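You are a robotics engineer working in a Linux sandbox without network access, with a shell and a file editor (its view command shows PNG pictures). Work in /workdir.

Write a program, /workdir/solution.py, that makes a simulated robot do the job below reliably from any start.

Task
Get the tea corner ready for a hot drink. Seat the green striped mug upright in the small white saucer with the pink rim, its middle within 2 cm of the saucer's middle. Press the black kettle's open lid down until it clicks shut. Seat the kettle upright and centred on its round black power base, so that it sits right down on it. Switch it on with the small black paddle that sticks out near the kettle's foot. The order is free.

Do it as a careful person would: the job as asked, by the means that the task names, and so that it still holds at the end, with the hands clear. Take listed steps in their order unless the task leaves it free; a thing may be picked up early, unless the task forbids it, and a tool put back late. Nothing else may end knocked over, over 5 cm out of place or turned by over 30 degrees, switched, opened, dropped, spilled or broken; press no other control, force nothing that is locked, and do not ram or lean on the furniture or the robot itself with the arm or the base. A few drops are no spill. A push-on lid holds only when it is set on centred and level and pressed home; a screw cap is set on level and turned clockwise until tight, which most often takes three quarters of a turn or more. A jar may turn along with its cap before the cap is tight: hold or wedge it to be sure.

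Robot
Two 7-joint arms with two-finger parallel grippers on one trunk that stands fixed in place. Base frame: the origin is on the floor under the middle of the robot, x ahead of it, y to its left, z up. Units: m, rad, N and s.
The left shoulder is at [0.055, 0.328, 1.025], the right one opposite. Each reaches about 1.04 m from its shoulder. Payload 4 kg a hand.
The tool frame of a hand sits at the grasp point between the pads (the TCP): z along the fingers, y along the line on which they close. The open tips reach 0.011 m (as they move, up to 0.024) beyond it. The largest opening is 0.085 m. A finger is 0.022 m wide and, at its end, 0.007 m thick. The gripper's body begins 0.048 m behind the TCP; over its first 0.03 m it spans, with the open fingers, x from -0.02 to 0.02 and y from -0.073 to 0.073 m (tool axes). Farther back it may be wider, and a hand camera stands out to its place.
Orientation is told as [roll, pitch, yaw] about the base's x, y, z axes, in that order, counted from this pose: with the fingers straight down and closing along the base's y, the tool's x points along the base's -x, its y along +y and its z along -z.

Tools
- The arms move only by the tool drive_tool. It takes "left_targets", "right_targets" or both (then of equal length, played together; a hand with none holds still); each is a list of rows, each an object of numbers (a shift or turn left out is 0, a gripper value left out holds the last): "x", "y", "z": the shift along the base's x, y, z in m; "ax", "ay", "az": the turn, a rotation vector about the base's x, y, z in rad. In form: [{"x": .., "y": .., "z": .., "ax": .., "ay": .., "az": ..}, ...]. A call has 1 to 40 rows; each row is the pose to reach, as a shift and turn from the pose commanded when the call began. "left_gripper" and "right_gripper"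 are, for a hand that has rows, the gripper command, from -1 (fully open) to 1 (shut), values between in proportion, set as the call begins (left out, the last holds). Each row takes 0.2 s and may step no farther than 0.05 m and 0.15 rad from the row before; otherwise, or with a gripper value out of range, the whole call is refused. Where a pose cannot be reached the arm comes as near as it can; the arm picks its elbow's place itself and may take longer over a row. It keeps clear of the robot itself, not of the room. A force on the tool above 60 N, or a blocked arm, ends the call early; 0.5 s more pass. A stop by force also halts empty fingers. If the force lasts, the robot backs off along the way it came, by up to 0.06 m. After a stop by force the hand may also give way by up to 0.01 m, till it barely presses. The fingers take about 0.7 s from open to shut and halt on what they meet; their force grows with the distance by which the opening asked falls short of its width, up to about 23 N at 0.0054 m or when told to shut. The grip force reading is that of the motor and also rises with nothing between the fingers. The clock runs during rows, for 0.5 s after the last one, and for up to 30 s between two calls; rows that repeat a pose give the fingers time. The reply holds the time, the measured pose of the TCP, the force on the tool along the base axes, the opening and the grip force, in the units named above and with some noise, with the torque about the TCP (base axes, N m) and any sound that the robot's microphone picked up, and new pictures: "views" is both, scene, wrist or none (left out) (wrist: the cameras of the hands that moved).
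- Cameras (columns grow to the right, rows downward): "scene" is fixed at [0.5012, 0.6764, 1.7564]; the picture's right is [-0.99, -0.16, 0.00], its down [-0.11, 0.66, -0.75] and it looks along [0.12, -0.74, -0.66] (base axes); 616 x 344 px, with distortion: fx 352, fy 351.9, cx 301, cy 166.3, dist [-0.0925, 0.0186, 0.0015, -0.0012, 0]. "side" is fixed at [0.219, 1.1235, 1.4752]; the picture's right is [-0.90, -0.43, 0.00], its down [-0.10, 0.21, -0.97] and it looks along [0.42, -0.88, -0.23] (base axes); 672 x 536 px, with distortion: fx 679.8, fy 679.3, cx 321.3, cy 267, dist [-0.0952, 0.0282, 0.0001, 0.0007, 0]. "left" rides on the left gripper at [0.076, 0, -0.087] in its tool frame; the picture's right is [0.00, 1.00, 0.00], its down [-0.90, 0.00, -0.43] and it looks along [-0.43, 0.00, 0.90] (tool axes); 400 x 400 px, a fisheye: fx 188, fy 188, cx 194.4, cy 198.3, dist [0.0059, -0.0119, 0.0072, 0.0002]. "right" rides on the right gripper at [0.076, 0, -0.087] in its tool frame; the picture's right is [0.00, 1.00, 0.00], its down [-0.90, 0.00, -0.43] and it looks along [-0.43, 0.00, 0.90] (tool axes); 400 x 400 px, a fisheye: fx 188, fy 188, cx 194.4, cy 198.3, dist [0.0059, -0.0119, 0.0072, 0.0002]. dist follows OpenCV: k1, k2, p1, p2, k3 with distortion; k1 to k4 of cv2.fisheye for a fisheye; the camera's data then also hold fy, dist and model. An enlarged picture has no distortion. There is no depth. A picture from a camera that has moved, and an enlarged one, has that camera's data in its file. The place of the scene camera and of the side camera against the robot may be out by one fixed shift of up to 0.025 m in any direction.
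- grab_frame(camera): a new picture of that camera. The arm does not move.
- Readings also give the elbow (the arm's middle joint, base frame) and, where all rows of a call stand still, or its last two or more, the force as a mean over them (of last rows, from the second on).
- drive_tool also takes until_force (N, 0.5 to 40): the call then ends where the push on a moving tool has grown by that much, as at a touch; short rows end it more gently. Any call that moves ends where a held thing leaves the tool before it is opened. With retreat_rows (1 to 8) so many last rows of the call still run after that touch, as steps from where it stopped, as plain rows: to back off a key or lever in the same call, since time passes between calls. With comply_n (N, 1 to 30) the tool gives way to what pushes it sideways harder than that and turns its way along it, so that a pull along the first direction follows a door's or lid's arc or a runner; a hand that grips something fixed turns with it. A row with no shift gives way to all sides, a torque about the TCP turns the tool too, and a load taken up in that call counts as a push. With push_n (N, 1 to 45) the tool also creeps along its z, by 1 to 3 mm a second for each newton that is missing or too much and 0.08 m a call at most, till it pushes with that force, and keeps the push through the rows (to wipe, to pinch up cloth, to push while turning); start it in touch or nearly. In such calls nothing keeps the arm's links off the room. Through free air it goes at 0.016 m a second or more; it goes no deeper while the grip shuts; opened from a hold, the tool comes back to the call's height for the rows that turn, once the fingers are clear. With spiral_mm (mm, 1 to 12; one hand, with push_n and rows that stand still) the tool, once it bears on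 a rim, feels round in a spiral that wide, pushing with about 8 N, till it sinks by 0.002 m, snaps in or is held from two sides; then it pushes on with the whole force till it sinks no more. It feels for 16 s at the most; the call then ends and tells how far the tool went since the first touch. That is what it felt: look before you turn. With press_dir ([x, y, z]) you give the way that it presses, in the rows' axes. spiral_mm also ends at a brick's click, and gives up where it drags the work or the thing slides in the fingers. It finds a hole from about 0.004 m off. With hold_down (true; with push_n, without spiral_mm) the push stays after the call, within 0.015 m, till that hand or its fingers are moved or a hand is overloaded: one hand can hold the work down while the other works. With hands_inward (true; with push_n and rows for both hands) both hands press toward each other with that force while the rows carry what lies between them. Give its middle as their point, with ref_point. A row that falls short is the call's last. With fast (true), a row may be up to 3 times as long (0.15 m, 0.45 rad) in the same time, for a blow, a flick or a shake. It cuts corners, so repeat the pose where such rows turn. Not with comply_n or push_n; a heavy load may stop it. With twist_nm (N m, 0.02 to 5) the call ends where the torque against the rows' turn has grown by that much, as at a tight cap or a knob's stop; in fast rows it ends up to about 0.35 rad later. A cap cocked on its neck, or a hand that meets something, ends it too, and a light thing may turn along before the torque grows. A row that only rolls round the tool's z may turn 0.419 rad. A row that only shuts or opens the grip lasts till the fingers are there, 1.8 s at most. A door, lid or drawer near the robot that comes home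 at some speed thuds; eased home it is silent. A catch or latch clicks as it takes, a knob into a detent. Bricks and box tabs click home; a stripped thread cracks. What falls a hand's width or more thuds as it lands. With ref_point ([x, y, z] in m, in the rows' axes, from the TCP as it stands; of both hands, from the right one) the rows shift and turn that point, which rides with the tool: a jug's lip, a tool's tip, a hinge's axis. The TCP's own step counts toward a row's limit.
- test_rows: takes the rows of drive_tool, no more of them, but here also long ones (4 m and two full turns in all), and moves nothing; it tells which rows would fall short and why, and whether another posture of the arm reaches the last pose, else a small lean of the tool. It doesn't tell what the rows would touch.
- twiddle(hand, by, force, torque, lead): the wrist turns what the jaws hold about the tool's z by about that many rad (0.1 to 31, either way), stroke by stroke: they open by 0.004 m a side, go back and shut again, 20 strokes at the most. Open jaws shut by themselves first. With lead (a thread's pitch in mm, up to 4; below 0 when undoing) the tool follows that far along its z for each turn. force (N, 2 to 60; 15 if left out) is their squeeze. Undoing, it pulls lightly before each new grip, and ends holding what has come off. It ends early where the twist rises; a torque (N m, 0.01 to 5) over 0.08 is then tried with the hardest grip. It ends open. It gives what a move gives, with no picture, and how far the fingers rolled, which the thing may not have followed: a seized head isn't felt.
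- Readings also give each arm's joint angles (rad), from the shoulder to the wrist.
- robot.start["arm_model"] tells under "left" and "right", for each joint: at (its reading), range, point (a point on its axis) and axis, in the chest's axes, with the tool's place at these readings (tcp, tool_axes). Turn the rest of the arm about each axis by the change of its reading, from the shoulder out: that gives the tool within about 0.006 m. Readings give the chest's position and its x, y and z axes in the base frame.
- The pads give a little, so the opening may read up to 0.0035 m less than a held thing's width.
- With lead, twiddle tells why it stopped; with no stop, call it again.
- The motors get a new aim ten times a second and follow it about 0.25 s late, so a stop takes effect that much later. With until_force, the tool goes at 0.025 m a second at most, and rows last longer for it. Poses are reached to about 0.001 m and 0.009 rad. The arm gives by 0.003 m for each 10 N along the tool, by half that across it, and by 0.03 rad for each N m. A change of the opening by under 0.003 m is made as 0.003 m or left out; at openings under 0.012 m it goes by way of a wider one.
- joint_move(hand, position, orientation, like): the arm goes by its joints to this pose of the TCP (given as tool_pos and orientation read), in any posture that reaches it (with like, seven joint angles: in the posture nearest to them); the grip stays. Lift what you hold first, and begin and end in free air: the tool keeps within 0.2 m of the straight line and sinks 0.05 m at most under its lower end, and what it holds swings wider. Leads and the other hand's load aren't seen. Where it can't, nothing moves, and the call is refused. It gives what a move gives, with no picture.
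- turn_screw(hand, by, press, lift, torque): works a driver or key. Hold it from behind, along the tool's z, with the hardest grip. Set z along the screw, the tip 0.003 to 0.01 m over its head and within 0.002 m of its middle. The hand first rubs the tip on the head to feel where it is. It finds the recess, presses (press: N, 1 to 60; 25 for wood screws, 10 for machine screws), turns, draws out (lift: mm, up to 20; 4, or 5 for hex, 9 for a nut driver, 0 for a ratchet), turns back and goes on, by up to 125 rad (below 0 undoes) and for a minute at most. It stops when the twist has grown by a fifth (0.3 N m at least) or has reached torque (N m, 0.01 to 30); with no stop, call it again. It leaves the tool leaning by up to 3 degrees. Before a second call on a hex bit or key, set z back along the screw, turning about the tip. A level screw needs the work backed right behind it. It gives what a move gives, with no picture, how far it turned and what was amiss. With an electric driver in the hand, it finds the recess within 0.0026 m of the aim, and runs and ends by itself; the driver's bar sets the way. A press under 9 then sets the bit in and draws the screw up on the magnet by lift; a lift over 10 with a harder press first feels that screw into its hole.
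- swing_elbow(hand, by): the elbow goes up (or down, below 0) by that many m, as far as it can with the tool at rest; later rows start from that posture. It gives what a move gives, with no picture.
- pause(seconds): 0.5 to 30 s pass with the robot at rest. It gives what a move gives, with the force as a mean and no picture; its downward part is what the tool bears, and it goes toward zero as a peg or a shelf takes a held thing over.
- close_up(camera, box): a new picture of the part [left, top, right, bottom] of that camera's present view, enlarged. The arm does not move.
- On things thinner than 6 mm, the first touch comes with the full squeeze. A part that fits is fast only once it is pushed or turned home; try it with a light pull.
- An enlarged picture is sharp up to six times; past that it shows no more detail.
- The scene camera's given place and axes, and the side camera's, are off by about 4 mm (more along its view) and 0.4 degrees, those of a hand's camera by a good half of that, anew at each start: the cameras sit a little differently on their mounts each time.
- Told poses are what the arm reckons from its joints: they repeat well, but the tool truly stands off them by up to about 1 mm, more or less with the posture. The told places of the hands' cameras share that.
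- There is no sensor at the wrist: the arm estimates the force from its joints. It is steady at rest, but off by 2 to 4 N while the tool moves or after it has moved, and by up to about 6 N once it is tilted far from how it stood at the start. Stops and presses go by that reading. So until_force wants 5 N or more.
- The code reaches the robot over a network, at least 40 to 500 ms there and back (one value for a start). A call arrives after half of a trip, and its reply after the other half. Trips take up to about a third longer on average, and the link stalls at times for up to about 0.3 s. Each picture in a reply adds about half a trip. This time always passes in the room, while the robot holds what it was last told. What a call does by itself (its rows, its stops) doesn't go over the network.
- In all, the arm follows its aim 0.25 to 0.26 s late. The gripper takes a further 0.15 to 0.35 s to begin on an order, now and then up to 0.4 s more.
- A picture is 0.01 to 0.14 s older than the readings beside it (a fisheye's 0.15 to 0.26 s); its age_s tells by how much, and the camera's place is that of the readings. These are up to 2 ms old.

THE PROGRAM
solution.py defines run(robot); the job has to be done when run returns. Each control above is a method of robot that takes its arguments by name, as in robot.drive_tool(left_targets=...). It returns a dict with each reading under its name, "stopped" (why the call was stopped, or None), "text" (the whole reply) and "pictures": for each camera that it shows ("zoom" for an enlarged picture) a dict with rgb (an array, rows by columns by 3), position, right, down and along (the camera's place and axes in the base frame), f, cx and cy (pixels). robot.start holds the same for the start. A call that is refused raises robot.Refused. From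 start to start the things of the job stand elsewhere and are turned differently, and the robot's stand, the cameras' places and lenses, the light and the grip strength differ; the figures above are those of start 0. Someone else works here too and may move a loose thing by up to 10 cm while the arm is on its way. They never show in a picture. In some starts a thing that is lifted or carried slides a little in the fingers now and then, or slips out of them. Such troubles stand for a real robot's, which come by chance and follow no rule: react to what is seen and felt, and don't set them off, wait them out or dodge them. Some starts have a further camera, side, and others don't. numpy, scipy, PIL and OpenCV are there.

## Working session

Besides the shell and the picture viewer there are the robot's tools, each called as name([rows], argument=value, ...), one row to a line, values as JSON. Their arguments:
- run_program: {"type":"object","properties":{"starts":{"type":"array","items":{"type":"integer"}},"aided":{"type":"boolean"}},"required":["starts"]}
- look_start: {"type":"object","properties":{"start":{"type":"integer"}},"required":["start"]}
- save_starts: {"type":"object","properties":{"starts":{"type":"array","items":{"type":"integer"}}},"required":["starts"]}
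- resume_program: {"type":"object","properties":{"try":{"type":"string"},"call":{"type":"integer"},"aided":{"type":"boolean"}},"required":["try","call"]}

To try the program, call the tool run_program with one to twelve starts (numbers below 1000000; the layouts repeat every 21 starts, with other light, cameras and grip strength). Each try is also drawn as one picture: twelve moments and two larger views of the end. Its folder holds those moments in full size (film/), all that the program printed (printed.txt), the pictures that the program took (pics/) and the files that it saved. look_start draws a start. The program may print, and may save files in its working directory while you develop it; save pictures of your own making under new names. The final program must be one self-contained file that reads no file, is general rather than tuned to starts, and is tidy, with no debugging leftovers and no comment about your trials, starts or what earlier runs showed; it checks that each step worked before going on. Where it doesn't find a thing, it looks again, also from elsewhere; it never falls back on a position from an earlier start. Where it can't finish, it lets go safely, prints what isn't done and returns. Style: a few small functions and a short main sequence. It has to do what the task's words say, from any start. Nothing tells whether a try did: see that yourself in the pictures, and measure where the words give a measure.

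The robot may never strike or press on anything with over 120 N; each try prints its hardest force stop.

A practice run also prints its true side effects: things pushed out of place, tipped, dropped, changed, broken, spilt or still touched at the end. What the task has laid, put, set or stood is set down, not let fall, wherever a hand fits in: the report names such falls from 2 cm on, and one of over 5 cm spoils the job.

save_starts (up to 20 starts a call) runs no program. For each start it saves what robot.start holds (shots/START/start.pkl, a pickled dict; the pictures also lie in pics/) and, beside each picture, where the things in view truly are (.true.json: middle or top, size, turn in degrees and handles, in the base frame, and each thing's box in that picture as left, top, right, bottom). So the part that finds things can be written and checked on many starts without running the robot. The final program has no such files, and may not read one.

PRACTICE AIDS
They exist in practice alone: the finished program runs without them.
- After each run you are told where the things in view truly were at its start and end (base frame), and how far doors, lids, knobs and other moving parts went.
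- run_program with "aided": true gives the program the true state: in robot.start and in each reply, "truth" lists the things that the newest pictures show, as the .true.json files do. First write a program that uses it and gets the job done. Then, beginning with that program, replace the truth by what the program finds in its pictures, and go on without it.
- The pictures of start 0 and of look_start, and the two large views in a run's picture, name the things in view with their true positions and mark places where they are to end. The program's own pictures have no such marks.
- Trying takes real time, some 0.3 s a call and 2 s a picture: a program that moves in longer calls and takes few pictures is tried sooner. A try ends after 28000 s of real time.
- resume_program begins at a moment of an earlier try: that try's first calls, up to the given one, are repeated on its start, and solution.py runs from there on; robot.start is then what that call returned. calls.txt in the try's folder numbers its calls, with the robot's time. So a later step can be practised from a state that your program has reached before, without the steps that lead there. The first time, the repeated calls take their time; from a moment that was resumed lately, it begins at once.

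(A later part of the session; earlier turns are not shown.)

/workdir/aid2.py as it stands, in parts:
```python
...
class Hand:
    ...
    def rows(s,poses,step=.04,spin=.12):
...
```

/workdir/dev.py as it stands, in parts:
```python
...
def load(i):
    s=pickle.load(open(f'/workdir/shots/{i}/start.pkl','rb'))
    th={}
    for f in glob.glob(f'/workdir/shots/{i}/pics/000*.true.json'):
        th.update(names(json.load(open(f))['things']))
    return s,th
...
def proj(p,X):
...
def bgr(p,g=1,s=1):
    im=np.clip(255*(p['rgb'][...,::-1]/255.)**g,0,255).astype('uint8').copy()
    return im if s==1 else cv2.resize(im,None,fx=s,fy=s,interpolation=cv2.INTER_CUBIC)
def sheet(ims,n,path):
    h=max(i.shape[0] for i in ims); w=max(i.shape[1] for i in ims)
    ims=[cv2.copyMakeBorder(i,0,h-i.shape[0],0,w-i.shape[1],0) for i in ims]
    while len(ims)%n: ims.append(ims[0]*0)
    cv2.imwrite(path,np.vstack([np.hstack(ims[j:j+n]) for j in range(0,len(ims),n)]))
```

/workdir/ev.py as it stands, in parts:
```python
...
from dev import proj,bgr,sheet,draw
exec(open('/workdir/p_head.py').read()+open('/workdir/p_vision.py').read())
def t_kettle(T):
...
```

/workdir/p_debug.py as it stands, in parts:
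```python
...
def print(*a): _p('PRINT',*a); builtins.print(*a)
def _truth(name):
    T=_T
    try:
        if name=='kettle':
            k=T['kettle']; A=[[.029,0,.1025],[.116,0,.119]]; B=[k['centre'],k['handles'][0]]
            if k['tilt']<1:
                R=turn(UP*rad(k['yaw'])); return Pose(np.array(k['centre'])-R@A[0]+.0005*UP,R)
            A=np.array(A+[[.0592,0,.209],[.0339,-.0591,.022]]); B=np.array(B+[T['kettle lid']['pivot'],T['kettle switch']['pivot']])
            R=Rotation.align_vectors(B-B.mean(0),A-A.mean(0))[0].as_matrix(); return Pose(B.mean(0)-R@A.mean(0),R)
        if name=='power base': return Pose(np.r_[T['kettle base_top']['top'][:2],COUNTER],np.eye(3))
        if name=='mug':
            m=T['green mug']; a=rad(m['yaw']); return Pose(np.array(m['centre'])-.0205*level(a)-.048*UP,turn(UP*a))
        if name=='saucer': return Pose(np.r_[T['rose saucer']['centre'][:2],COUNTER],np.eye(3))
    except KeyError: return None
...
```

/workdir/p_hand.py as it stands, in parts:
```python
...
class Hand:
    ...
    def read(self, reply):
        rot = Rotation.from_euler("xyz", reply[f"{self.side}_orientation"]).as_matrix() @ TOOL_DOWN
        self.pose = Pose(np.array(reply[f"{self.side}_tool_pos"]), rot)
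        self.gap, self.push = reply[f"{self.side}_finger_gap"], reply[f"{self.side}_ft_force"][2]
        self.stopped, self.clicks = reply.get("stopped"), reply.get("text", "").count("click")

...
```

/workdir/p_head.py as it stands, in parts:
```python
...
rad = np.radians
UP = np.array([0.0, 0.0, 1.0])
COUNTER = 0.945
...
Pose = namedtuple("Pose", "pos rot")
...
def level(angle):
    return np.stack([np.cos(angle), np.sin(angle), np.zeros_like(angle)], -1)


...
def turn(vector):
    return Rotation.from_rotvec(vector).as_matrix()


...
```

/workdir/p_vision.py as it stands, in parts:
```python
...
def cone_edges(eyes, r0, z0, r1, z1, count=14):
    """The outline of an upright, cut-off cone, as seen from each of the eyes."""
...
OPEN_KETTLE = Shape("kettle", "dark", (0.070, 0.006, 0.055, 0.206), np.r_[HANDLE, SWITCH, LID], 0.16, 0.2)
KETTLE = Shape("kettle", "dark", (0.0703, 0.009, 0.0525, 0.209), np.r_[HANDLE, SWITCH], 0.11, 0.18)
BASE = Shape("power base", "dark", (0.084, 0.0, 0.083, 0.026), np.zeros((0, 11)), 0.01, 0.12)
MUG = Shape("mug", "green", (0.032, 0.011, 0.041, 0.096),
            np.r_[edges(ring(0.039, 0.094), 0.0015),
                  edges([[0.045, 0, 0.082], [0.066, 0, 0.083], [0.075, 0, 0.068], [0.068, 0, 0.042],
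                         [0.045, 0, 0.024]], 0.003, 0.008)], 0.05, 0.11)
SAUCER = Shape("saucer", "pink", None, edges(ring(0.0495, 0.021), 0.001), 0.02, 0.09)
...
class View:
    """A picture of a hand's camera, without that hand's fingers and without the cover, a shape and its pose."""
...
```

```bash
cd /workdir; grep -v 'travel' runs/013_start38/log.txt | cut -c1-200
```

```text
0 STEP shut_lid
26   V find/spot wide #8 kettle [ 0.626 -0.052  0.945] yaw 88 lean 0.0 m 0.44 0.52 ERR [0. 3. 0.] [0. 0. 1.]
26   V find/spot near #10 kettle [ 0.625 -0.054  0.945] yaw 88 lean 0.0 m 0.43z 0.47z ERR [-1.  1.  0.] [0. 0. 1.]
35   V approach/spot wide #14 kettle [ 0.623 -0.056  0.945] yaw 86 lean 0.0 m 0.51 0.50 ERR [-2. -1.  0.] [ 0.  0. -1.]
35   V approach/spot near #16 kettle [ 0.623 -0.056  0.945] yaw 86 lean 0.0 m 0.51 0.46z ERR [-2. -1.  0.] [ 0.  0. -1.]
41 #17 l d shut_lid [0.626 0.055 1.257] F [-2.  4. -0.] gap 0.0000 q [ 0.1  0.4 -0.1  1.  -0.5  1.2  0.9] 
46 #18 l d shut_lid [ 0.619 -0.056  1.215] F [-2.  4. -0.] gap 0.0000 q [ 0.4  0.4 -0.1  1.1 -0.4  1.   0.7] 
48 #19 l d press [ 0.619 -0.057  1.21 ] F [-1.  2. -0.] gap 0.0000 q [ 0.4  0.4 -0.1  1.1 -0.4  1.   0.7] 
49 #20 l d press [ 0.619 -0.057  1.208] F [-2.  1.  6.] gap 0.0000 q [ 0.4  0.4 -0.1  1.1 -0.4  1.   0.7] 
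50 #21 l d press [ 0.618 -0.058  1.206] F [-2. -1.  9.] gap 0.0000 q [ 0.4  0.4 -0.1  1.1 -0.5  1.   0.7] ['heard: click']
52 #22 l d press [ 0.618 -0.056  1.225] F [-3.  2. -1.] gap 0.0000 q [ 0.4  0.4 -0.1  1.  -0.4  1.   0.7] 
54 #23 l d shut_lid [ 0.596 -0.02   1.297] F [-2.  1. -1.] gap 0.0000 q [ 0.3  0.4 -0.1  0.9 -0.4  1.3  0.6] 
54 STEP seat_kettle
59   V find/spot wide #27 kettle [ 0.625 -0.051  0.945] yaw 89 lean 0.0 m 0.41 0.52 ERR [-0.  3.  0.] [0. 0. 3.]
59   V find/spot near #29 kettle [ 0.624 -0.055  0.945] yaw 88 lean 0.0 m 0.43z 0.48z ERR [-1. -1.  0.] [0. 0. 2.]
59   V find/spot wide #31 power base [ 0.728 -0.375  0.945] yaw -83 lean 0.0 m 0.37 0.89 ERR [-3.  6.  0.]
59   V find/spot near #33 power base [ 0.727 -0.377  0.945] yaw 127 lean 0.0 m 0.38z 0.92z ERR [-4.  4.  0.]
77   V approach/spot wide #37 kettle [ 0.628 -0.056  0.945] yaw 88 lean 0.0 m 0.42 0.58 ERR [ 3. -1.  0.] [0. 0. 2.]
77   V approach/spot near #39 kettle [ 0.625 -0.056  0.945] yaw 88 lean 0.0 m 0.43z 0.59 ERR [ 1. -1.  0.] [0. 0. 2.]
87 #40 r d seat_kettle [0.628 0.061 1.071] F [-7.  3. -0.] gap 0.0784 q [ 1.   0.7  0.   1.7 -1.3 -1.1  1.4] 
90 #41 r d grasp [0.63  0.061 1.07 ] F [-3.  2. -2.] gap 0.0392 q [ 1.   0.7 -0.   1.7 -1.3 -1.   1.3] 
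93 #42 r d carry [0.63  0.058 1.115] F [ -3.  -1. -15.] gap 0.0392 q [ 1.   0.6 -0.   1.6 -1.4 -1.   1.5] 
93   V held #44 kettle [ 0.63  -0.065  0.995] yaw 88 lean 4.1 m 0.49z 0.26 ERR [ 2. -2. -1.] [-0. -0.  2.]
98 #45 r d carry [ 0.614 -0.096  1.117] F [ -2.   2. -16.] gap 0.0388 q [ 0.1  0.3 -0.2  2.2  0.3 -0.6  0.4] 
98   V held #47 kettle [ 0.671 -0.197  0.991] yaw 118 lean 0.3 m 0.46z 0.26 ERR [-1. -2. -0.] [-0.  0. -0.]
104 #48 r d carry [ 0.617 -0.343  1.118] F [ -4.   0. -16.] gap 0.0384 q [-0.7  0.7 -0.3  1.4  2.  -1.5 -0.6] 
109   V held #52 kettle [ 0.73  -0.378  0.99 ] yaw 160 lean 0.8 m 0.58z 0.29 ERR [ 4. -2. -1.] [-1. -0.  0.]
109   V spot wide #54 power base [ 0.732 -0.382  0.945] yaw 11 lean 0.0 m 0.80 0.00 ERR [ 1. -1.  0.]
109   V spot near #56 power base [ 0.729 -0.381  0.945] yaw -56 lean 0.0 m 0.75z 0.00z ERR [-2.  0.  0.]
115 #57 r d carry [ 0.618 -0.345  1.104] F [ -5.   1. -15.] gap 0.0384 q [-0.7  0.8 -0.3  1.4  2.  -1.5 -0.5] 
115   V held #59 kettle [ 0.729 -0.387  0.975] yaw 159 lean 1.7 m 0.58z 0.24 ERR [ 3. -9. -0.] [-3.  0. -1.]
115   V spot wide #61 power base [ 0.733 -0.383  0.945] yaw -156 lean 0.0 m 0.80 -0.04 ERR [ 2. -2.  0.]
115   V spot near #63 power base [ 0.731 -0.376  0.945] yaw -111 lean 0.0 m 0.78z 0.10z ERR [-0.  5.  0.]
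120 #64 r d carry [ 0.619 -0.34   1.104] F [ -4.   1. -16.] gap 0.0384 q [-0.7  0.8 -0.3  1.4  2.  -1.6 -0.5] 
120   V held #66 kettle [ 0.73  -0.374  0.973] yaw 160 lean 1.0 m 0.59z 0.26 ERR [ 3. -2. -2.] [-1.  0.  0.]
120   V spot wide #68 power base [ 0.732 -0.382  0.945] yaw -44 lean 0.0 m 0.69 0.00 ERR [ 1. -1.  0.]
120   V spot near #70 power base [ 0.73  -0.38   0.945] yaw 174 lean 0.0 m 0.70z 0.00z ERR [-1.  1.  0.]
125 #71 r d carry [ 0.618 -0.345  1.104] F [ -4.   1. -16.] gap 0.0384 q [-0.7  0.8 -0.3  1.4  2.  -1.6 -0.5] 
125   V held #73 kettle [ 0.727 -0.383  0.974] yaw 158 lean 1.0 m 0.61z 0.28 ERR [ 1. -7. -1.] [-2.  1. -2.]
125   V spot wide #75 power base [ 0.733 -0.381  0.945] yaw -34 lean 0.0 m 0.81 0.00 ERR [ 2. -0.  0.]
125   V spot near #77 power base [ 0.73  -0.375  0.945] yaw 142 lean 0.0 m 0.78z 0.05z ERR [-1.  6.  0.]
130 #78 r d carry [ 0.618 -0.341  1.102] F [ -4.   0. -17.] gap 0.0384 q [-0.7  0.8 -0.3  1.3  2.  -1.6 -0.5] 
130   V held #80 kettle [ 0.733 -0.371  0.974] yaw 162 lean 1.2 m 0.58z 0.26 ERR [ 3. -1. -2.] [-0. -0.  1.]
130   V spot wide #82 power base [ 0.732 -0.382  0.945] yaw 45 lean 0.0 m 0.69 0.00 ERR [ 1. -1.  0.]
130   V spot near #84 power base [ 0.73  -0.38   0.945] yaw 140 lean 0.0 m 0.70z 0.00z ERR [-1.  1.  0.]
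135 #85 r d carry [ 0.619 -0.344  1.103] F [ -4.  -1. -17.] gap 0.0384 q [-0.7  0.8 -0.3  1.4  2.  -1.6 -0.5] 
138 #86 r d seat_kettle [ 0.618 -0.343  1.088] F [-5.  1. -9.] gap 0.0380 q [-0.7  0.8 -0.3  1.4  2.  -1.6 -0.5] ["stopped in row 12 (right hand): the force on the tool changed by as much as was asked
141 #87 r d let_go [ 0.617 -0.343  1.089] F [-7.  1. -2.] gap 0.0624 q [-0.7  0.8 -0.3  1.4  2.  -1.6 -0.5] 
144 #88 r d let_go [ 0.588 -0.446  1.109] F [-3.  1. -2.] gap 0.0624 q [-0.8  0.8 -0.2  1.2  2.1 -1.8 -0.6] 
144   V check_seated/check_seated/spot wide #90 kettle [ 0.732 -0.377  0.961] yaw 161 lean 0.0 m 0.56 0.68 ERR [2. 2. 0.] [0. 0. 1.]
144   V check_seated/check_seated/spot near #92 kettle [ 0.734 -0.373  0.961] yaw 163 lean 0.0 m 0.42z 0.71 ERR [5. 6. 0.] [0. 0. 3.]
144   V check_seated/check_seated/spot wide #94 power base [ 0.729 -0.381  0.945] yaw -10 lean 0.0 m 0.61 0.33 ERR [-2. -0.  0.]
144   V check_seated/check_seated/spot near #96 power base [ 0.729 -0.377  0.945] yaw -87 lean 0.0 m 0.63z 0.34z ERR [-2.  4.  0.]
144   SEATED kettle off 6.2 TRUE off 2.7 z 16.0 lean 0.0
144 STEP seat_mug
151 #97 r d clear_hands [ 0.557 -0.54   1.13 ] F [-4.  2. -2.] gap 0.0624 q [-1.   1.  -0.3  0.9  2.1 -2.  -0.7] 
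174   V find/spot wide #105 mug [0.779 0.389 0.945] yaw 179 lean 0.0 m 0.43 0.25 ERR [-1. -1.  0.] [ 0.  0. -1.] tilt 0
174   V find/spot near #107 mug [0.776 0.388 0.945] yaw 36 lean 0.0 m 0.56z 0.65z ERR [-3. -2.  0.] [  -0.   -0. -144.] tilt 0
174   V find/spot wide #109 saucer [ 0.814 -0.024  0.945] yaw -153 lean 0.0 m 0.32 0.31 ERR [-1.  2.  0.]
174   V find/spot near #111 saucer [ 0.809 -0.028  0.945] yaw 59 lean 0.0 m 0.35z 0.96z ERR [-6. -2.  0.]
188   V approach/spot wide #115 mug [0.779 0.39  0.945] yaw -179 lean 0.0 m 0.71 0.26 ERR [-1. -0.  0.] [0. 0. 1.] tilt 0
188   V approach/spot near #117 mug [0.778 0.39  0.945] yaw 99 lean 0.0 m 0.56 0.55z ERR [-2. -0.  0.] [  0.   0. -81.] tilt 0
201   V approach/spot wide #122 mug [0.779 0.389 0.945] yaw 178 lean 0.0 m 0.74 0.28 ERR [-1. -1.  0.] [ 0.  0. -2.] tilt 0
201   V approach/spot near #124 mug [0.778 0.389 0.945] yaw -169 lean 0.0 m 0.67 0.53z ERR [-2. -1.  0.] [ 0.  0. 11.] tilt 0
212   V approach/spot wide #129 mug [0.779 0.389 0.945] yaw -179 lean 0.0 m 0.76 0.26 ERR [-0. -1.  0.] [0. 0. 1.] tilt 0
212   V approach/spot near #131 mug [0.779 0.389 0.945] yaw -180 lean 0.0 m 0.76 0.26z ERR [-0. -1.  0.] [0. 0. 0.] tilt 0
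220 #132 l d seat_mug [0.778 0.388 1.013] F [-4.  3.  3.] gap 0.0852 q [-0.   0.6  0.   1.4  0.2  0.5 -0.3] 
222 #133 l d grasp [0.779 0.389 1.014] F [-4.  2.  2.] gap 0.0784 q [-0.   0.6  0.   1.4  0.2  0.5 -0.3] 
224 #134 l d carry [0.779 0.389 1.05 ] F [-2.  1. -2.] gap 0.0784 q [-0.   0.6  0.   1.3  0.1  0.6 -0.2] 
229 #135 l d carry [0.799 0.102 1.05 ] F [-1.  2. -2.] gap 0.0784 q [ 0.6  0.8  0.2  0.9  0.3  0.9 -0.7] 
233   V held #139 mug [0.808 0.109 0.974] yaw -175 lean 6.2 m 0.09 0.48z ERR [ 6.  7. -7.] [ 2. -6.  5.] tilt 0
233   V spot wide #141 saucer [ 0.814 -0.024  0.945] yaw 148 lean 0.0 m 0.51 0.44 ERR [-1.  2.  0.]
233   V spot near #143 saucer [ 0.81  -0.026  0.945] yaw 28 lean 0.0 m 0.13z 1.00z ERR [-5.  0.  0.]
239 #144 l d carry [ 0.807 -0.016  1.058] F [-2.  1. -1.] gap 0.0784 q [ 0.6  1.2  0.2  0.   0.1  1.5 -0.6] ['left hand out of reach, approached as far as the arm can: row 10 (row 10: joint 4 at its e
239 PRINT Seat the mug in the saucer: the left hand was held up (out of reach).
243 #145 l d clear_hands [ 0.807 -0.017  1.026] F [-2.  2.  1.] gap 0.0784 q [ 0.6  1.1  0.2  0.4  0.1  1.2 -0.7] ["stopped in row 15 (left hand): the force on the tool changed by as much as was asked
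245 #146 l d let_go [ 0.807 -0.016  1.026] F [-4.  2.  2.] gap 0.0852 q [ 0.6  1.1  0.2  0.4  0.1  1.2 -0.7] 
247 #147 l d let_go [ 0.745 -0.021  1.116] F [-2.  2. -0.] gap 0.0852 q [ 0.7  0.9  0.3  0.5  0.2  1.3 -0.7] 
262   V find/spot wide #154 mug [ 0.815 -0.023  0.945] yaw 172 lean 0.0 m 0.20 0.37 ERR [-1.  4. -7.] [0. 0. 2.] tilt 0
262   V find/spot near #156 mug [ 0.813 -0.027  0.952] yaw 177 lean 0.0 m 0.37z 0.50z ERR [-3. -0.  0.] [0. 0. 7.] tilt 0
262   V find/spot near #158 mug [0.825 0.089 0.945] yaw -120 lean 0.0 m 0.07z 0.12z ERR [  8. 116.  -7.] [ 0.  0. 70.] tilt 0
262   V find/spot wide #160 saucer [ 0.918 -0.578  0.945] yaw -169 lean 0.0 m 0.12 0.21 ERR [ 103. -552.    0.]
262   V find/spot near #162 saucer [ 0.91  -0.572  0.945] yaw 58 lean 0.0 m 0.10z 0.18z ERR [  95. -546.    0.]
262   V find/spot near #164 saucer [ 0.809 -0.027  0.945] yaw -123 lean 0.0 m -0.01z 0.56z ERR [-6. -1.  0.]
278   V approach/spot wide #168 mug [ 0.815 -0.027  0.952] yaw 170 lean 0.0 m 0.78 0.22 ERR [-1. -0.  0.] [0. 0. 0.] tilt 0
278   V approach/spot near #170 mug [ 0.815 -0.028  0.952] yaw 170 lean 0.0 m 0.80z 0.20z ERR [-1. -1.  0.] [ 0.  0. -0.] tilt 0
285 #171 l d seat_mug [ 0.816 -0.027  1.019] F [-4.  2.  2.] gap 0.0852 q [ 0.5  0.9  0.   0.8  0.1  0.8 -0.3] 
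288 #172 l d grasp [ 0.815 -0.027  1.02 ] F [-3.  3.  1.] gap 0.0772 q [ 0.5  0.9  0.   0.8  0.2  0.8 -0.3] 
289 #173 l d carry [ 0.815 -0.027  1.05 ] F [-2.  2. -2.] gap 0.0772 q [ 0.5  0.9  0.   0.7  0.1  0.9 -0.3] 
291 #174 l d carry [ 0.815 -0.027  1.05 ] F [-3.  2. -2.] gap 0.0772 q [ 0.5  0.9  0.   0.7  0.1  0.9 -0.3] 
296   V held #178 mug [ 0.805 -0.03   0.982] yaw 175 lean 6.5 m 0.20 0.45z ERR [-11.  -2.   1.] [-0.  6.  5.] tilt 0
296   V spot wide #180 saucer [ 0.813 -0.022  0.945] yaw -89 lean 0.0 m 0.00 0.48 ERR [-2.  5.  0.]
296   V spot near #182 saucer [ 0.81  -0.026  0.945] yaw 163 lean 0.0 m 0.00z 0.99z ERR [-5.  1.  0.]
301 #183 l d carry [ 0.813 -0.024  1.051] F [-2.  3. -2.] gap 0.0772 q [ 0.5  0.8 -0.   0.9  0.2  0.6 -0.2] 
301   V held #185 mug [ 0.806 -0.023  0.983] yaw 175 lean 2.8 m 0.25 0.49z ERR [-10.   2.   2.] [ 1.  2. 11.] tilt 6
301   V spot wide #187 saucer [ 0.812 -0.023  0.945] yaw -28 lean 0.0 m 0.00 0.51 ERR [-3.  4.  0.]
301   V spot near #189 saucer [ 0.81  -0.026  0.945] yaw -173 lean 0.0 m 0.00z 0.99z ERR [-5.  1.  0.]
306 #190 l d carry [ 0.813 -0.027  1.05 ] F [-3.  2. -1.] gap 0.0772 q [ 0.4  0.8 -0.1  1.   0.2  0.5 -0.1] 
309 #191 l d seat_mug [ 0.813 -0.026  1.023] F [-2.  1.  0.] gap 0.0772 q [ 0.4  0.8 -0.1  1.1  0.2  0.4 -0.1] ["stopped in row 13 (left hand): the force on the tool changed by as much as was asked; t
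311 #192 l d let_go [ 0.813 -0.026  1.023] F [-2.  1.  0.] gap 0.0852 q [ 0.4  0.8 -0.1  1.1  0.2  0.4 -0.1] 
314 #193 l d let_go [0.738 0.008 1.096] F [-2.  1.  1.] gap 0.0852 q [ 0.4  0.5 -0.1  1.3  0.2  0.4 -0.1] 
314   V check_seated/check_seated/spot wide #195 mug [ 0.817 -0.027  0.952] yaw 160 lean 0.0 m 0.66 0.26 ERR [-4. -0.  0.] [0. 0. 1.] tilt 5
314   V check_seated/check_seated/spot near #197 mug [ 0.816 -0.028  0.952] yaw 159 lean 0.0 m 0.70z 0.22z ERR [-5. -0.  0.] [ 0.  0. -0.] tilt 5
314   V check_seated/check_seated/spot wide #199 saucer [ 0.814 -0.027  0.945] yaw 47 lean 0.0 m 0.67 -0.00 ERR [-1.  0.  0.]
314   V check_seated/check_seated/spot near #201 saucer [ 0.81  -0.026  0.945] yaw -66 lean 0.0 m 0.11z 0.93z ERR [-5.  1.  0.]
314   SEATED mug off 6.8 TRUE off 6.1 z 7.0 lean 0.0
314 STEP switch_on
321 #202 l d clear_hands [0.669 0.038 1.161] F [-2.  3. -1.] gap 0.0852 q [ 0.4  0.3 -0.1  1.4  0.1  0.5 -0.1] 
346   V approach/spot wide #211 kettle [ 0.736 -0.378  0.961] yaw 162 lean 0.0 m 0.40 0.51 ERR [7. 1. 0.] [0. 0. 2.]
346   V approach/spot near #213 kettle [ 0.734 -0.376  0.961] yaw 162 lean 0.0 m 0.37z 0.51 ERR [5. 2. 0.] [0. 0. 2.]
352 #214 r d switch_on [ 0.707 -0.265  1.022] F [-1.  0.  1.] gap 0.0000 q [ 0.4  0.6  0.1  1.3  0.7  1.  -1.5] 
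353 #215 r d press [ 0.708 -0.264  1.016] F [-0.  1.  1.] gap 0.0000 q [ 0.4  0.7  0.1  1.3  0.7  1.  -1.5] 
354 #216 r d press [ 0.708 -0.264  1.011] F [0. 1. 1.] gap 0.0000 q [ 0.4  0.7  0.1  1.3  0.7  1.  -1.5] 
355 #217 r d press [ 0.708 -0.264  1.005] F [-0.  2.  0.] gap 0.0000 q [ 0.5  0.7  0.1  1.3  0.7  1.  -1.5] ['heard: click']
358 #218 r d press [ 0.708 -0.264  1.033] F [-2.  2. -2.] gap 0.0000 q [ 0.4  0.6  0.1  1.2  0.7  1.1 -1.5] 
360 #219 r d clear_hands [ 0.663 -0.218  1.109] F [-2.  0. -2.] gap 0.0000 q [ 0.6  0.5  0.1  1.2  0.6  1.3 -1.4] 
372 PRINT The tea corner is ready.
```

```bash
cd /workdir; cat > e2.py <<'EOF'
import pickle,glob,sys,time,types,numpy as np,cv2
from dev import proj,bgr,sheet,draw
exec(open('/workdir/p_head.py').read()+open('/workdir/p_vision.py').read())
np.set_printoptions(suppress=True,linewidth=200)
def t_kettle(T):
    k=T['kettle']
    A=[[.029,0,.1025],[.116,0,.119]]; B=[k['centre'],k['handles'][0]]
    if k['tilt']<1:
        R=turn(UP*rad(k['yaw'])); return Pose(np.array(k['centre'])-R@A[0]+.0005*UP,R)
    A=np.array(A+[[.0592,0,.209],[.0339,-.0591,.022]]); B=np.array(B+[T['kettle lid']['pivot'],T['kettle switch']['pivot']])
    R=Rotation.align_vectors(B-B.mean(0),A-A.mean(0))[0].as_matrix()
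    return Pose(B.mean(0)-R@A.mean(0),R)
def t_base(T): return Pose(np.r_[T['kettle base_top']['top'][:2],COUNTER],np.eye(3))
def t_mug(T):
    m=T['green mug']; a=rad(m['yaw']); return Pose(np.array(m['centre'])-.0205*level(a)-.048*UP,turn(UP*a))
def t_saucer(T): return Pose(np.r_[T['rose saucer']['centre'][:2],COUNTER],np.eye(3))
TR={'kettle':t_kettle,'power base':t_base,'mug':t_mug,'saucer':t_saucer}
def shape_of(e): return {'kettle':OPEN_KETTLE if e['open'] else KETTLE,'power base':BASE,'mug':MUG,'saucer':SAUCER}[e['name']]
def entries(pat,sel=lambda e:True):
    for f in sorted(sum((glob.glob(f'/workdir/runs/{p}/log.pkl') for p in pat.split(',')),[])):
        for e in pickle.load(open(f,'rb')):
            e['run']=f.split('/')[-2]
            if 'hands' in e and sel(e): yield e
def views_of(e,true_cover=False):
    cover=None
    if e['cover']:
        sh={'power base':KETTLE,'saucer':MUG}[e['name']]; cover=(sh,TR[sh.name](e['truth']) if true_cover else Pose(*e['cover']))
    return [View(p,types.SimpleNamespace(pose=Pose(*h[0]),gap=h[1]),cover) for p,h in zip(e['pics'],e['hands'])]
def truth(e): return TR[e['name']](e['truth'])
def overlay(v,shape,pose,size=None,scale=2,im=None,col=(0,255,255),g=.7):
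    p=v.picture
    if im is None:
        im=bgr(p,g,scale); m=cv2.resize(np.isnan(v.cues['dark']).astype('uint8'),None,fx=scale,fy=scale,interpolation=0)>0
        im[m]=im[m]*.7+np.array([70,0,0])
    eyes=((v.eye-pose.pos)@pose.rot)[None]; rows=shape.edges
    if shape.cone: rows=np.r_[cone_edges(eyes,*shape.cone)[0],rows]
    n=np.cross(rows[:,3:6],rows[:,:3]-eyes); n/=np.linalg.norm(n,axis=1,keepdims=True)
    X=(rows[:,:3]+rows[:,9:10]*n)@pose.rot.T+pose.pos
    uv=proj(p,X)*scale+(scale-1)/2
    for u in uv: cv2.circle(im,tuple(np.clip(u*16,-1e6,1e6).astype(int).tolist()),18,col,-1,cv2.LINE_AA,4)
    if size is None: return im
    c=(uv.min(0)+uv.max(0))/2; h=int(np.clip((uv.max(0)-uv.min(0)).max()*1.25,60,400*scale))
    return cv2.resize(cv2.getRectSubPix(im,(h,h),tuple(map(float,np.clip(c,0,np.array(im.shape[1::-1])-1)))),(size,size),interpolation=cv2.INTER_AREA)
def tiles(es,size=500,n=3,which=(0,1),path='v/a.png'):
    ims=[]
    for e in es:
        for i,v in enumerate(views_of(e)):
            if i in which:
                im=overlay(v,shape_of(e),truth(e),size,2,col=(0,0,255)); cv2.putText(im,'%s #%d %s'%(e['run'],e['n'],'lr'[i]),(2,14),0,.5,(255,0,0),1); ims.append(im)
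    sheet(ims,n,path)
EOF
python3 -c "
from e2 import *
tiles(entries('013_start38',lambda e:e['n'] in(107,131,139,143,170,178)),400,4)
"
```

```text
(no output)
```

View /workdir/v/a.png

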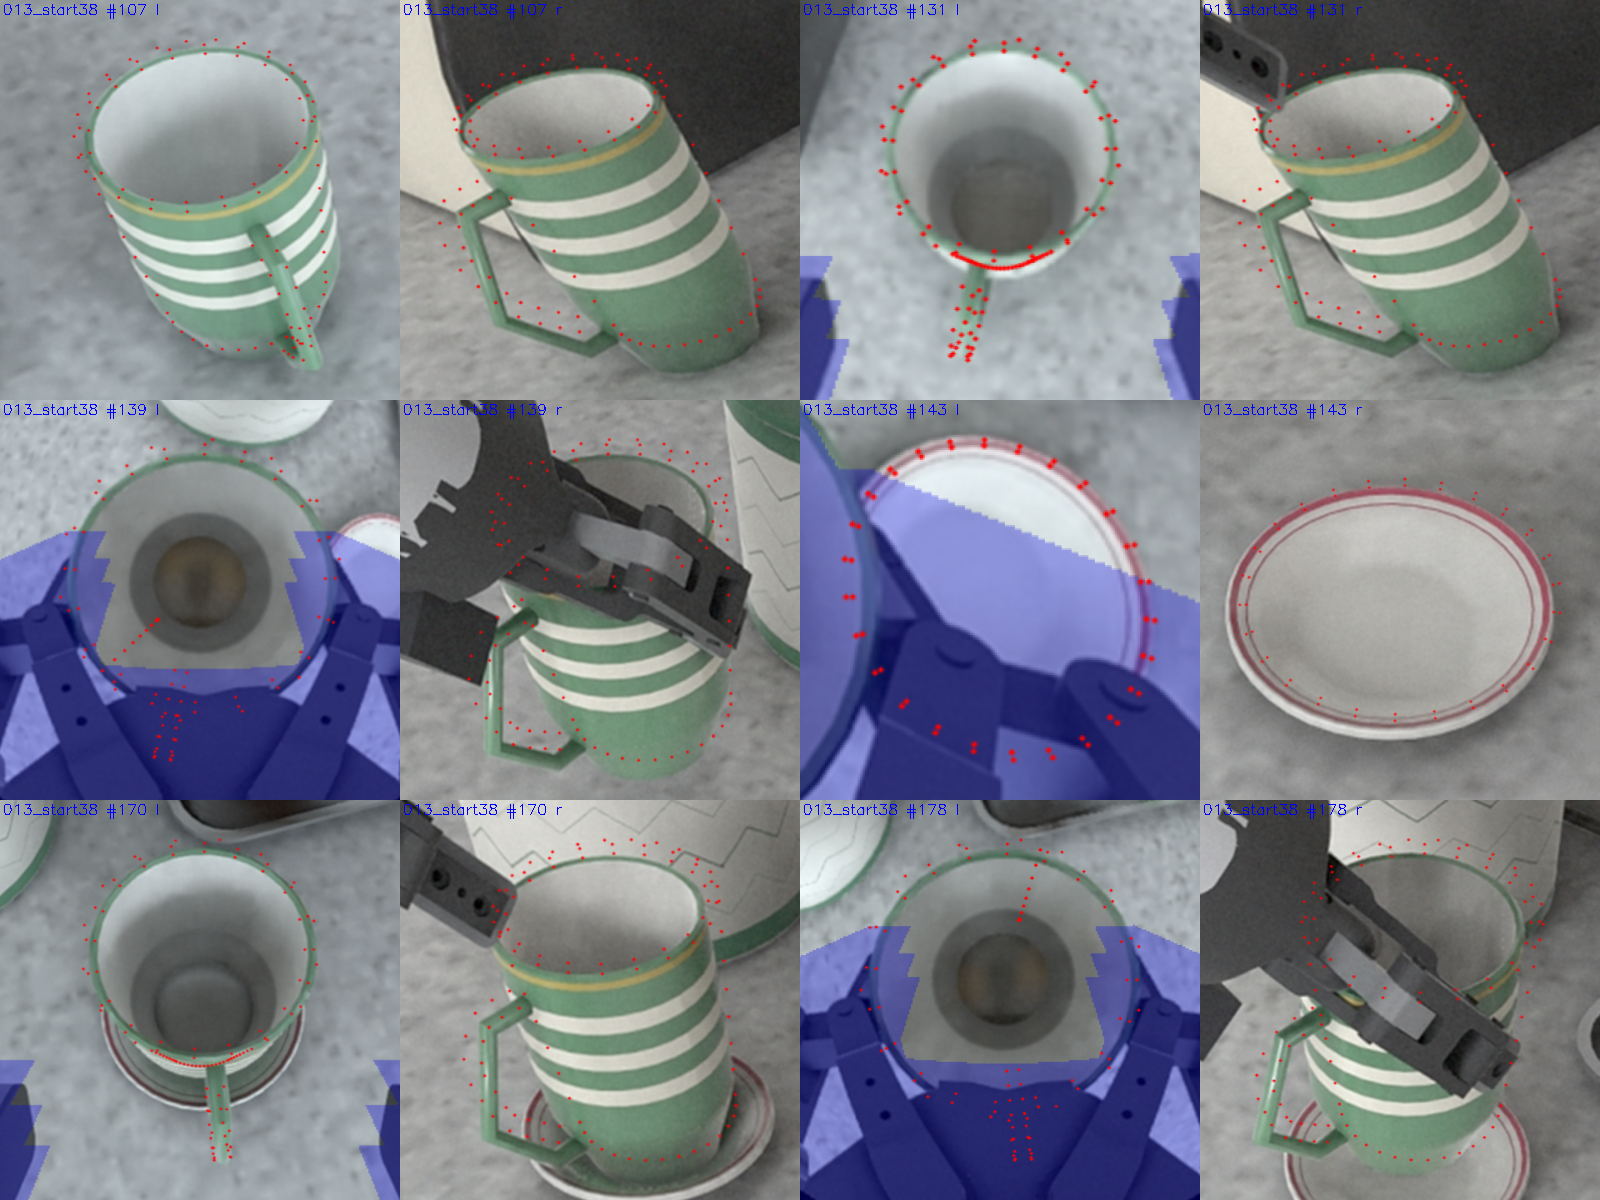

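```bash
cd /workdir; python3 -c "
from e2 import *
tiles(entries('013_start38',lambda e:e['n'] in(59,63,92)),660,3,which=(0,))
a=cv2.imread('v/a.png')
tiles(entries('013_start38',lambda e:e['n'] in(59,33,92)),660,3,which=(1,))
cv2.imwrite('v/a.png',np.vstack([a,cv2.imread('v/a.png')]))
"
```

```text
(no output)
```

View /workdir/v/a.png

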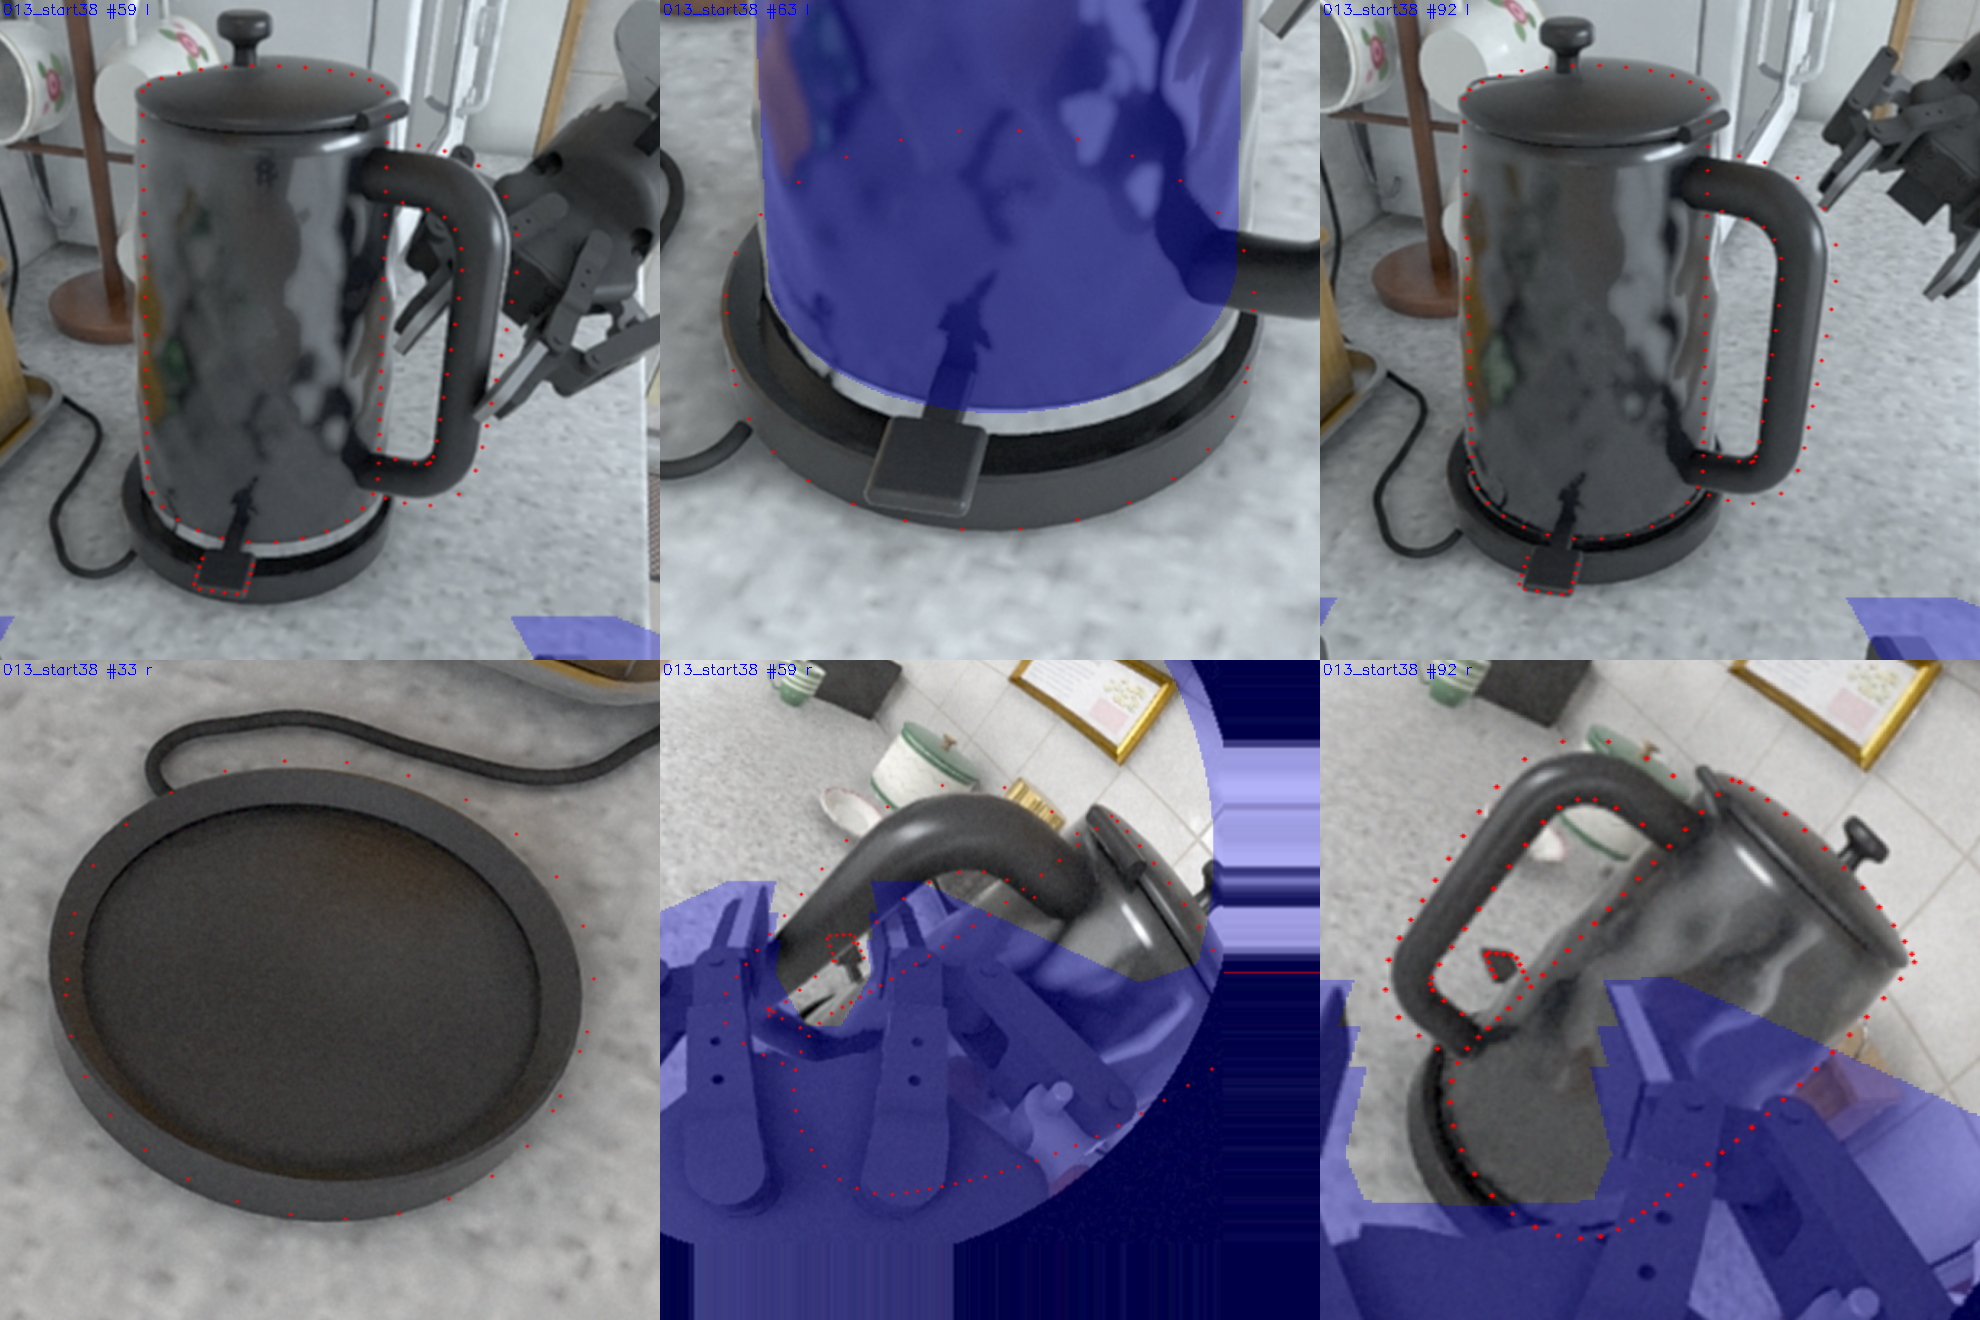

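```bash
cd /workdir; python3 -c "
from dev import *
for i in range(21):
    s,T=load(i); f=lambda n,k='centre':'%.3f %6.3f %4.0f'%(*T[n][k][:2],T[n]['yaw']) if n in T else '-'
    print('%2d'%i,'mug',f('green mug'),'| saucer',f('rose saucer'),'| kettle',f('kettle'),'| base',f('kettle base'))
s,T=load(0)
for n,t in T.items(): print(n,{k:v for k,v in t.items() if k not in('name','box')})
" | cut -c1-230
```

```text
 0 mug 0.757  0.305  180 | saucer 0.761  0.110   78 | kettle 0.657 -0.063  170 | base 0.682 -0.449  173
 1 mug 0.612  0.385  180 | saucer 0.716  0.235  -20 | kettle 0.600  0.035  176 | base 0.760 -0.209 -163
 2 mug 0.641  0.311  180 | saucer 0.853  0.232 -128 | kettle 0.769 -0.021 -175 | base -
 3 mug 0.705  0.320  180 | saucer 0.802  0.146  -96 | kettle 0.651 -0.080 -180 | base 0.724 -0.266 -170
 4 mug 0.752  0.363  180 | saucer 0.858  0.086 -102 | kettle 0.667 -0.103 -166 | base 0.746 -0.345  -24
 5 mug 0.684  0.240  180 | saucer 0.808 -0.042   62 | kettle 0.574 -0.018 -120 | base 0.643 -0.280  -41
 6 mug 0.626  0.300  180 | saucer 0.625  0.013 -176 | kettle 0.601 -0.130 -180 | base 0.674 -0.331 -175
 7 mug 0.597  0.369  180 | saucer 0.608  0.103 -165 | kettle 0.644 -0.140  145 | base 0.690 -0.379    4
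 8 mug 0.797  0.419  180 | saucer 0.816  0.141   72 | kettle 0.587  0.098 -176 | base 0.625 -0.247 -162
 9 mug 0.660  0.310  180 | saucer 0.788  0.113  114 | kettle 0.723 -0.105 -141 | base -
10 mug 0.639  0.234  180 | saucer 0.640  0.066   13 | kettle 0.611 -0.088  179 | base 0.672 -0.322   60
11 mug 0.632  0.259  180 | saucer 0.675  0.098   82 | kettle 0.649 -0.103 -163 | base -
12 mug 0.766  0.367  180 | saucer 0.582  0.141  -23 | kettle 0.622 -0.085 -171 | base 0.672 -0.369  -47
13 mug 0.604  0.279  180 | saucer 0.789 -0.009  170 | kettle 0.571 -0.013   94 | base 0.664 -0.364  -74
14 mug 0.564  0.380  180 | saucer 0.666  0.087  -14 | kettle 0.647 -0.072  179 | base 0.673 -0.360  -46
15 mug 0.545  0.483  180 | saucer 0.767  0.211   25 | kettle 0.560 -0.071   83 | base 0.641 -0.334  -48
16 mug 0.794  0.398  180 | saucer 0.857  0.190   30 | kettle 0.641 -0.004 -139 | base 0.776 -0.260   82
17 mug 0.759  0.390  180 | saucer 0.815 -0.026    0 | kettle 0.627 -0.026   87 | base 0.731 -0.381    6
18 mug 0.650  0.397  180 | saucer 0.747  0.167 -165 | kettle 0.623 -0.088 -140 | base 0.767 -0.397  160
19 mug 0.538  0.323  180 | saucer 0.746  0.050 -166 | kettle 0.566 -0.080  180 | base 0.735 -0.416  109
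20 mug 0.823  0.279  180 | saucer 0.769  0.052  139 | kettle 0.568 -0.177   88 | base 0.746 -0.420  -80
green mug {'centre': [0.757, 0.305, 0.993], 'size': [0.117, 0.076, 0.095], 'yaw': 180.0, 'tilt': 0, 'foot_top_z': [0.945, 1.04], 'handles': [[0.71, 0.305, 1.002]]}
rose saucer {'centre': [0.761, 0.11, 0.955], 'size': [0.106, 0.101, 0.02], 'yaw': 78.0, 'tilt': 0, 'foot_top_z': [0.945, 0.965]}
kettle lid {'centre': [0.634, -0.06, 1.209], 'handles': [[0.614, -0.056, 1.228]], 'moves': 'turns', 'axis': [-0.17, -0.99, 0.0], 'pivot': [0.627, -0.058, 1.154], 'now': 81.9, 'shut_open': [0.0, 82.0]}
kettle {'centre': [0.657, -0.063, 1.047], 'size': [0.205, 0.148, 0.205], 'yaw': 170.0, 'tilt': 0, 'foot_top_z': [0.945, 1.15], 'handles': [[0.571, -0.048, 1.064]]}
kettle base_top {'top': [0.682, -0.449, 0.962], 'size': [0.02, 0.02], 'yaw': 103.0}
kettle switch {'centre': [0.648, 0.033, 0.967], 'handles': [[0.646, 0.038, 0.971]], 'moves': 'turns', 'axis': [-0.94, -0.34, 0.0], 'pivot': [0.662, -0.004, 0.967], 'now': -0.0, 'shut_open': [0.0, 14.0]}
kettle base {'centre': [0.682, -0.449, 0.956], 'size': [0.172, 0.172, 0.023], 'yaw': 173.0, 'tilt': 0, 'foot_top_z': [0.945, 0.968]}
```

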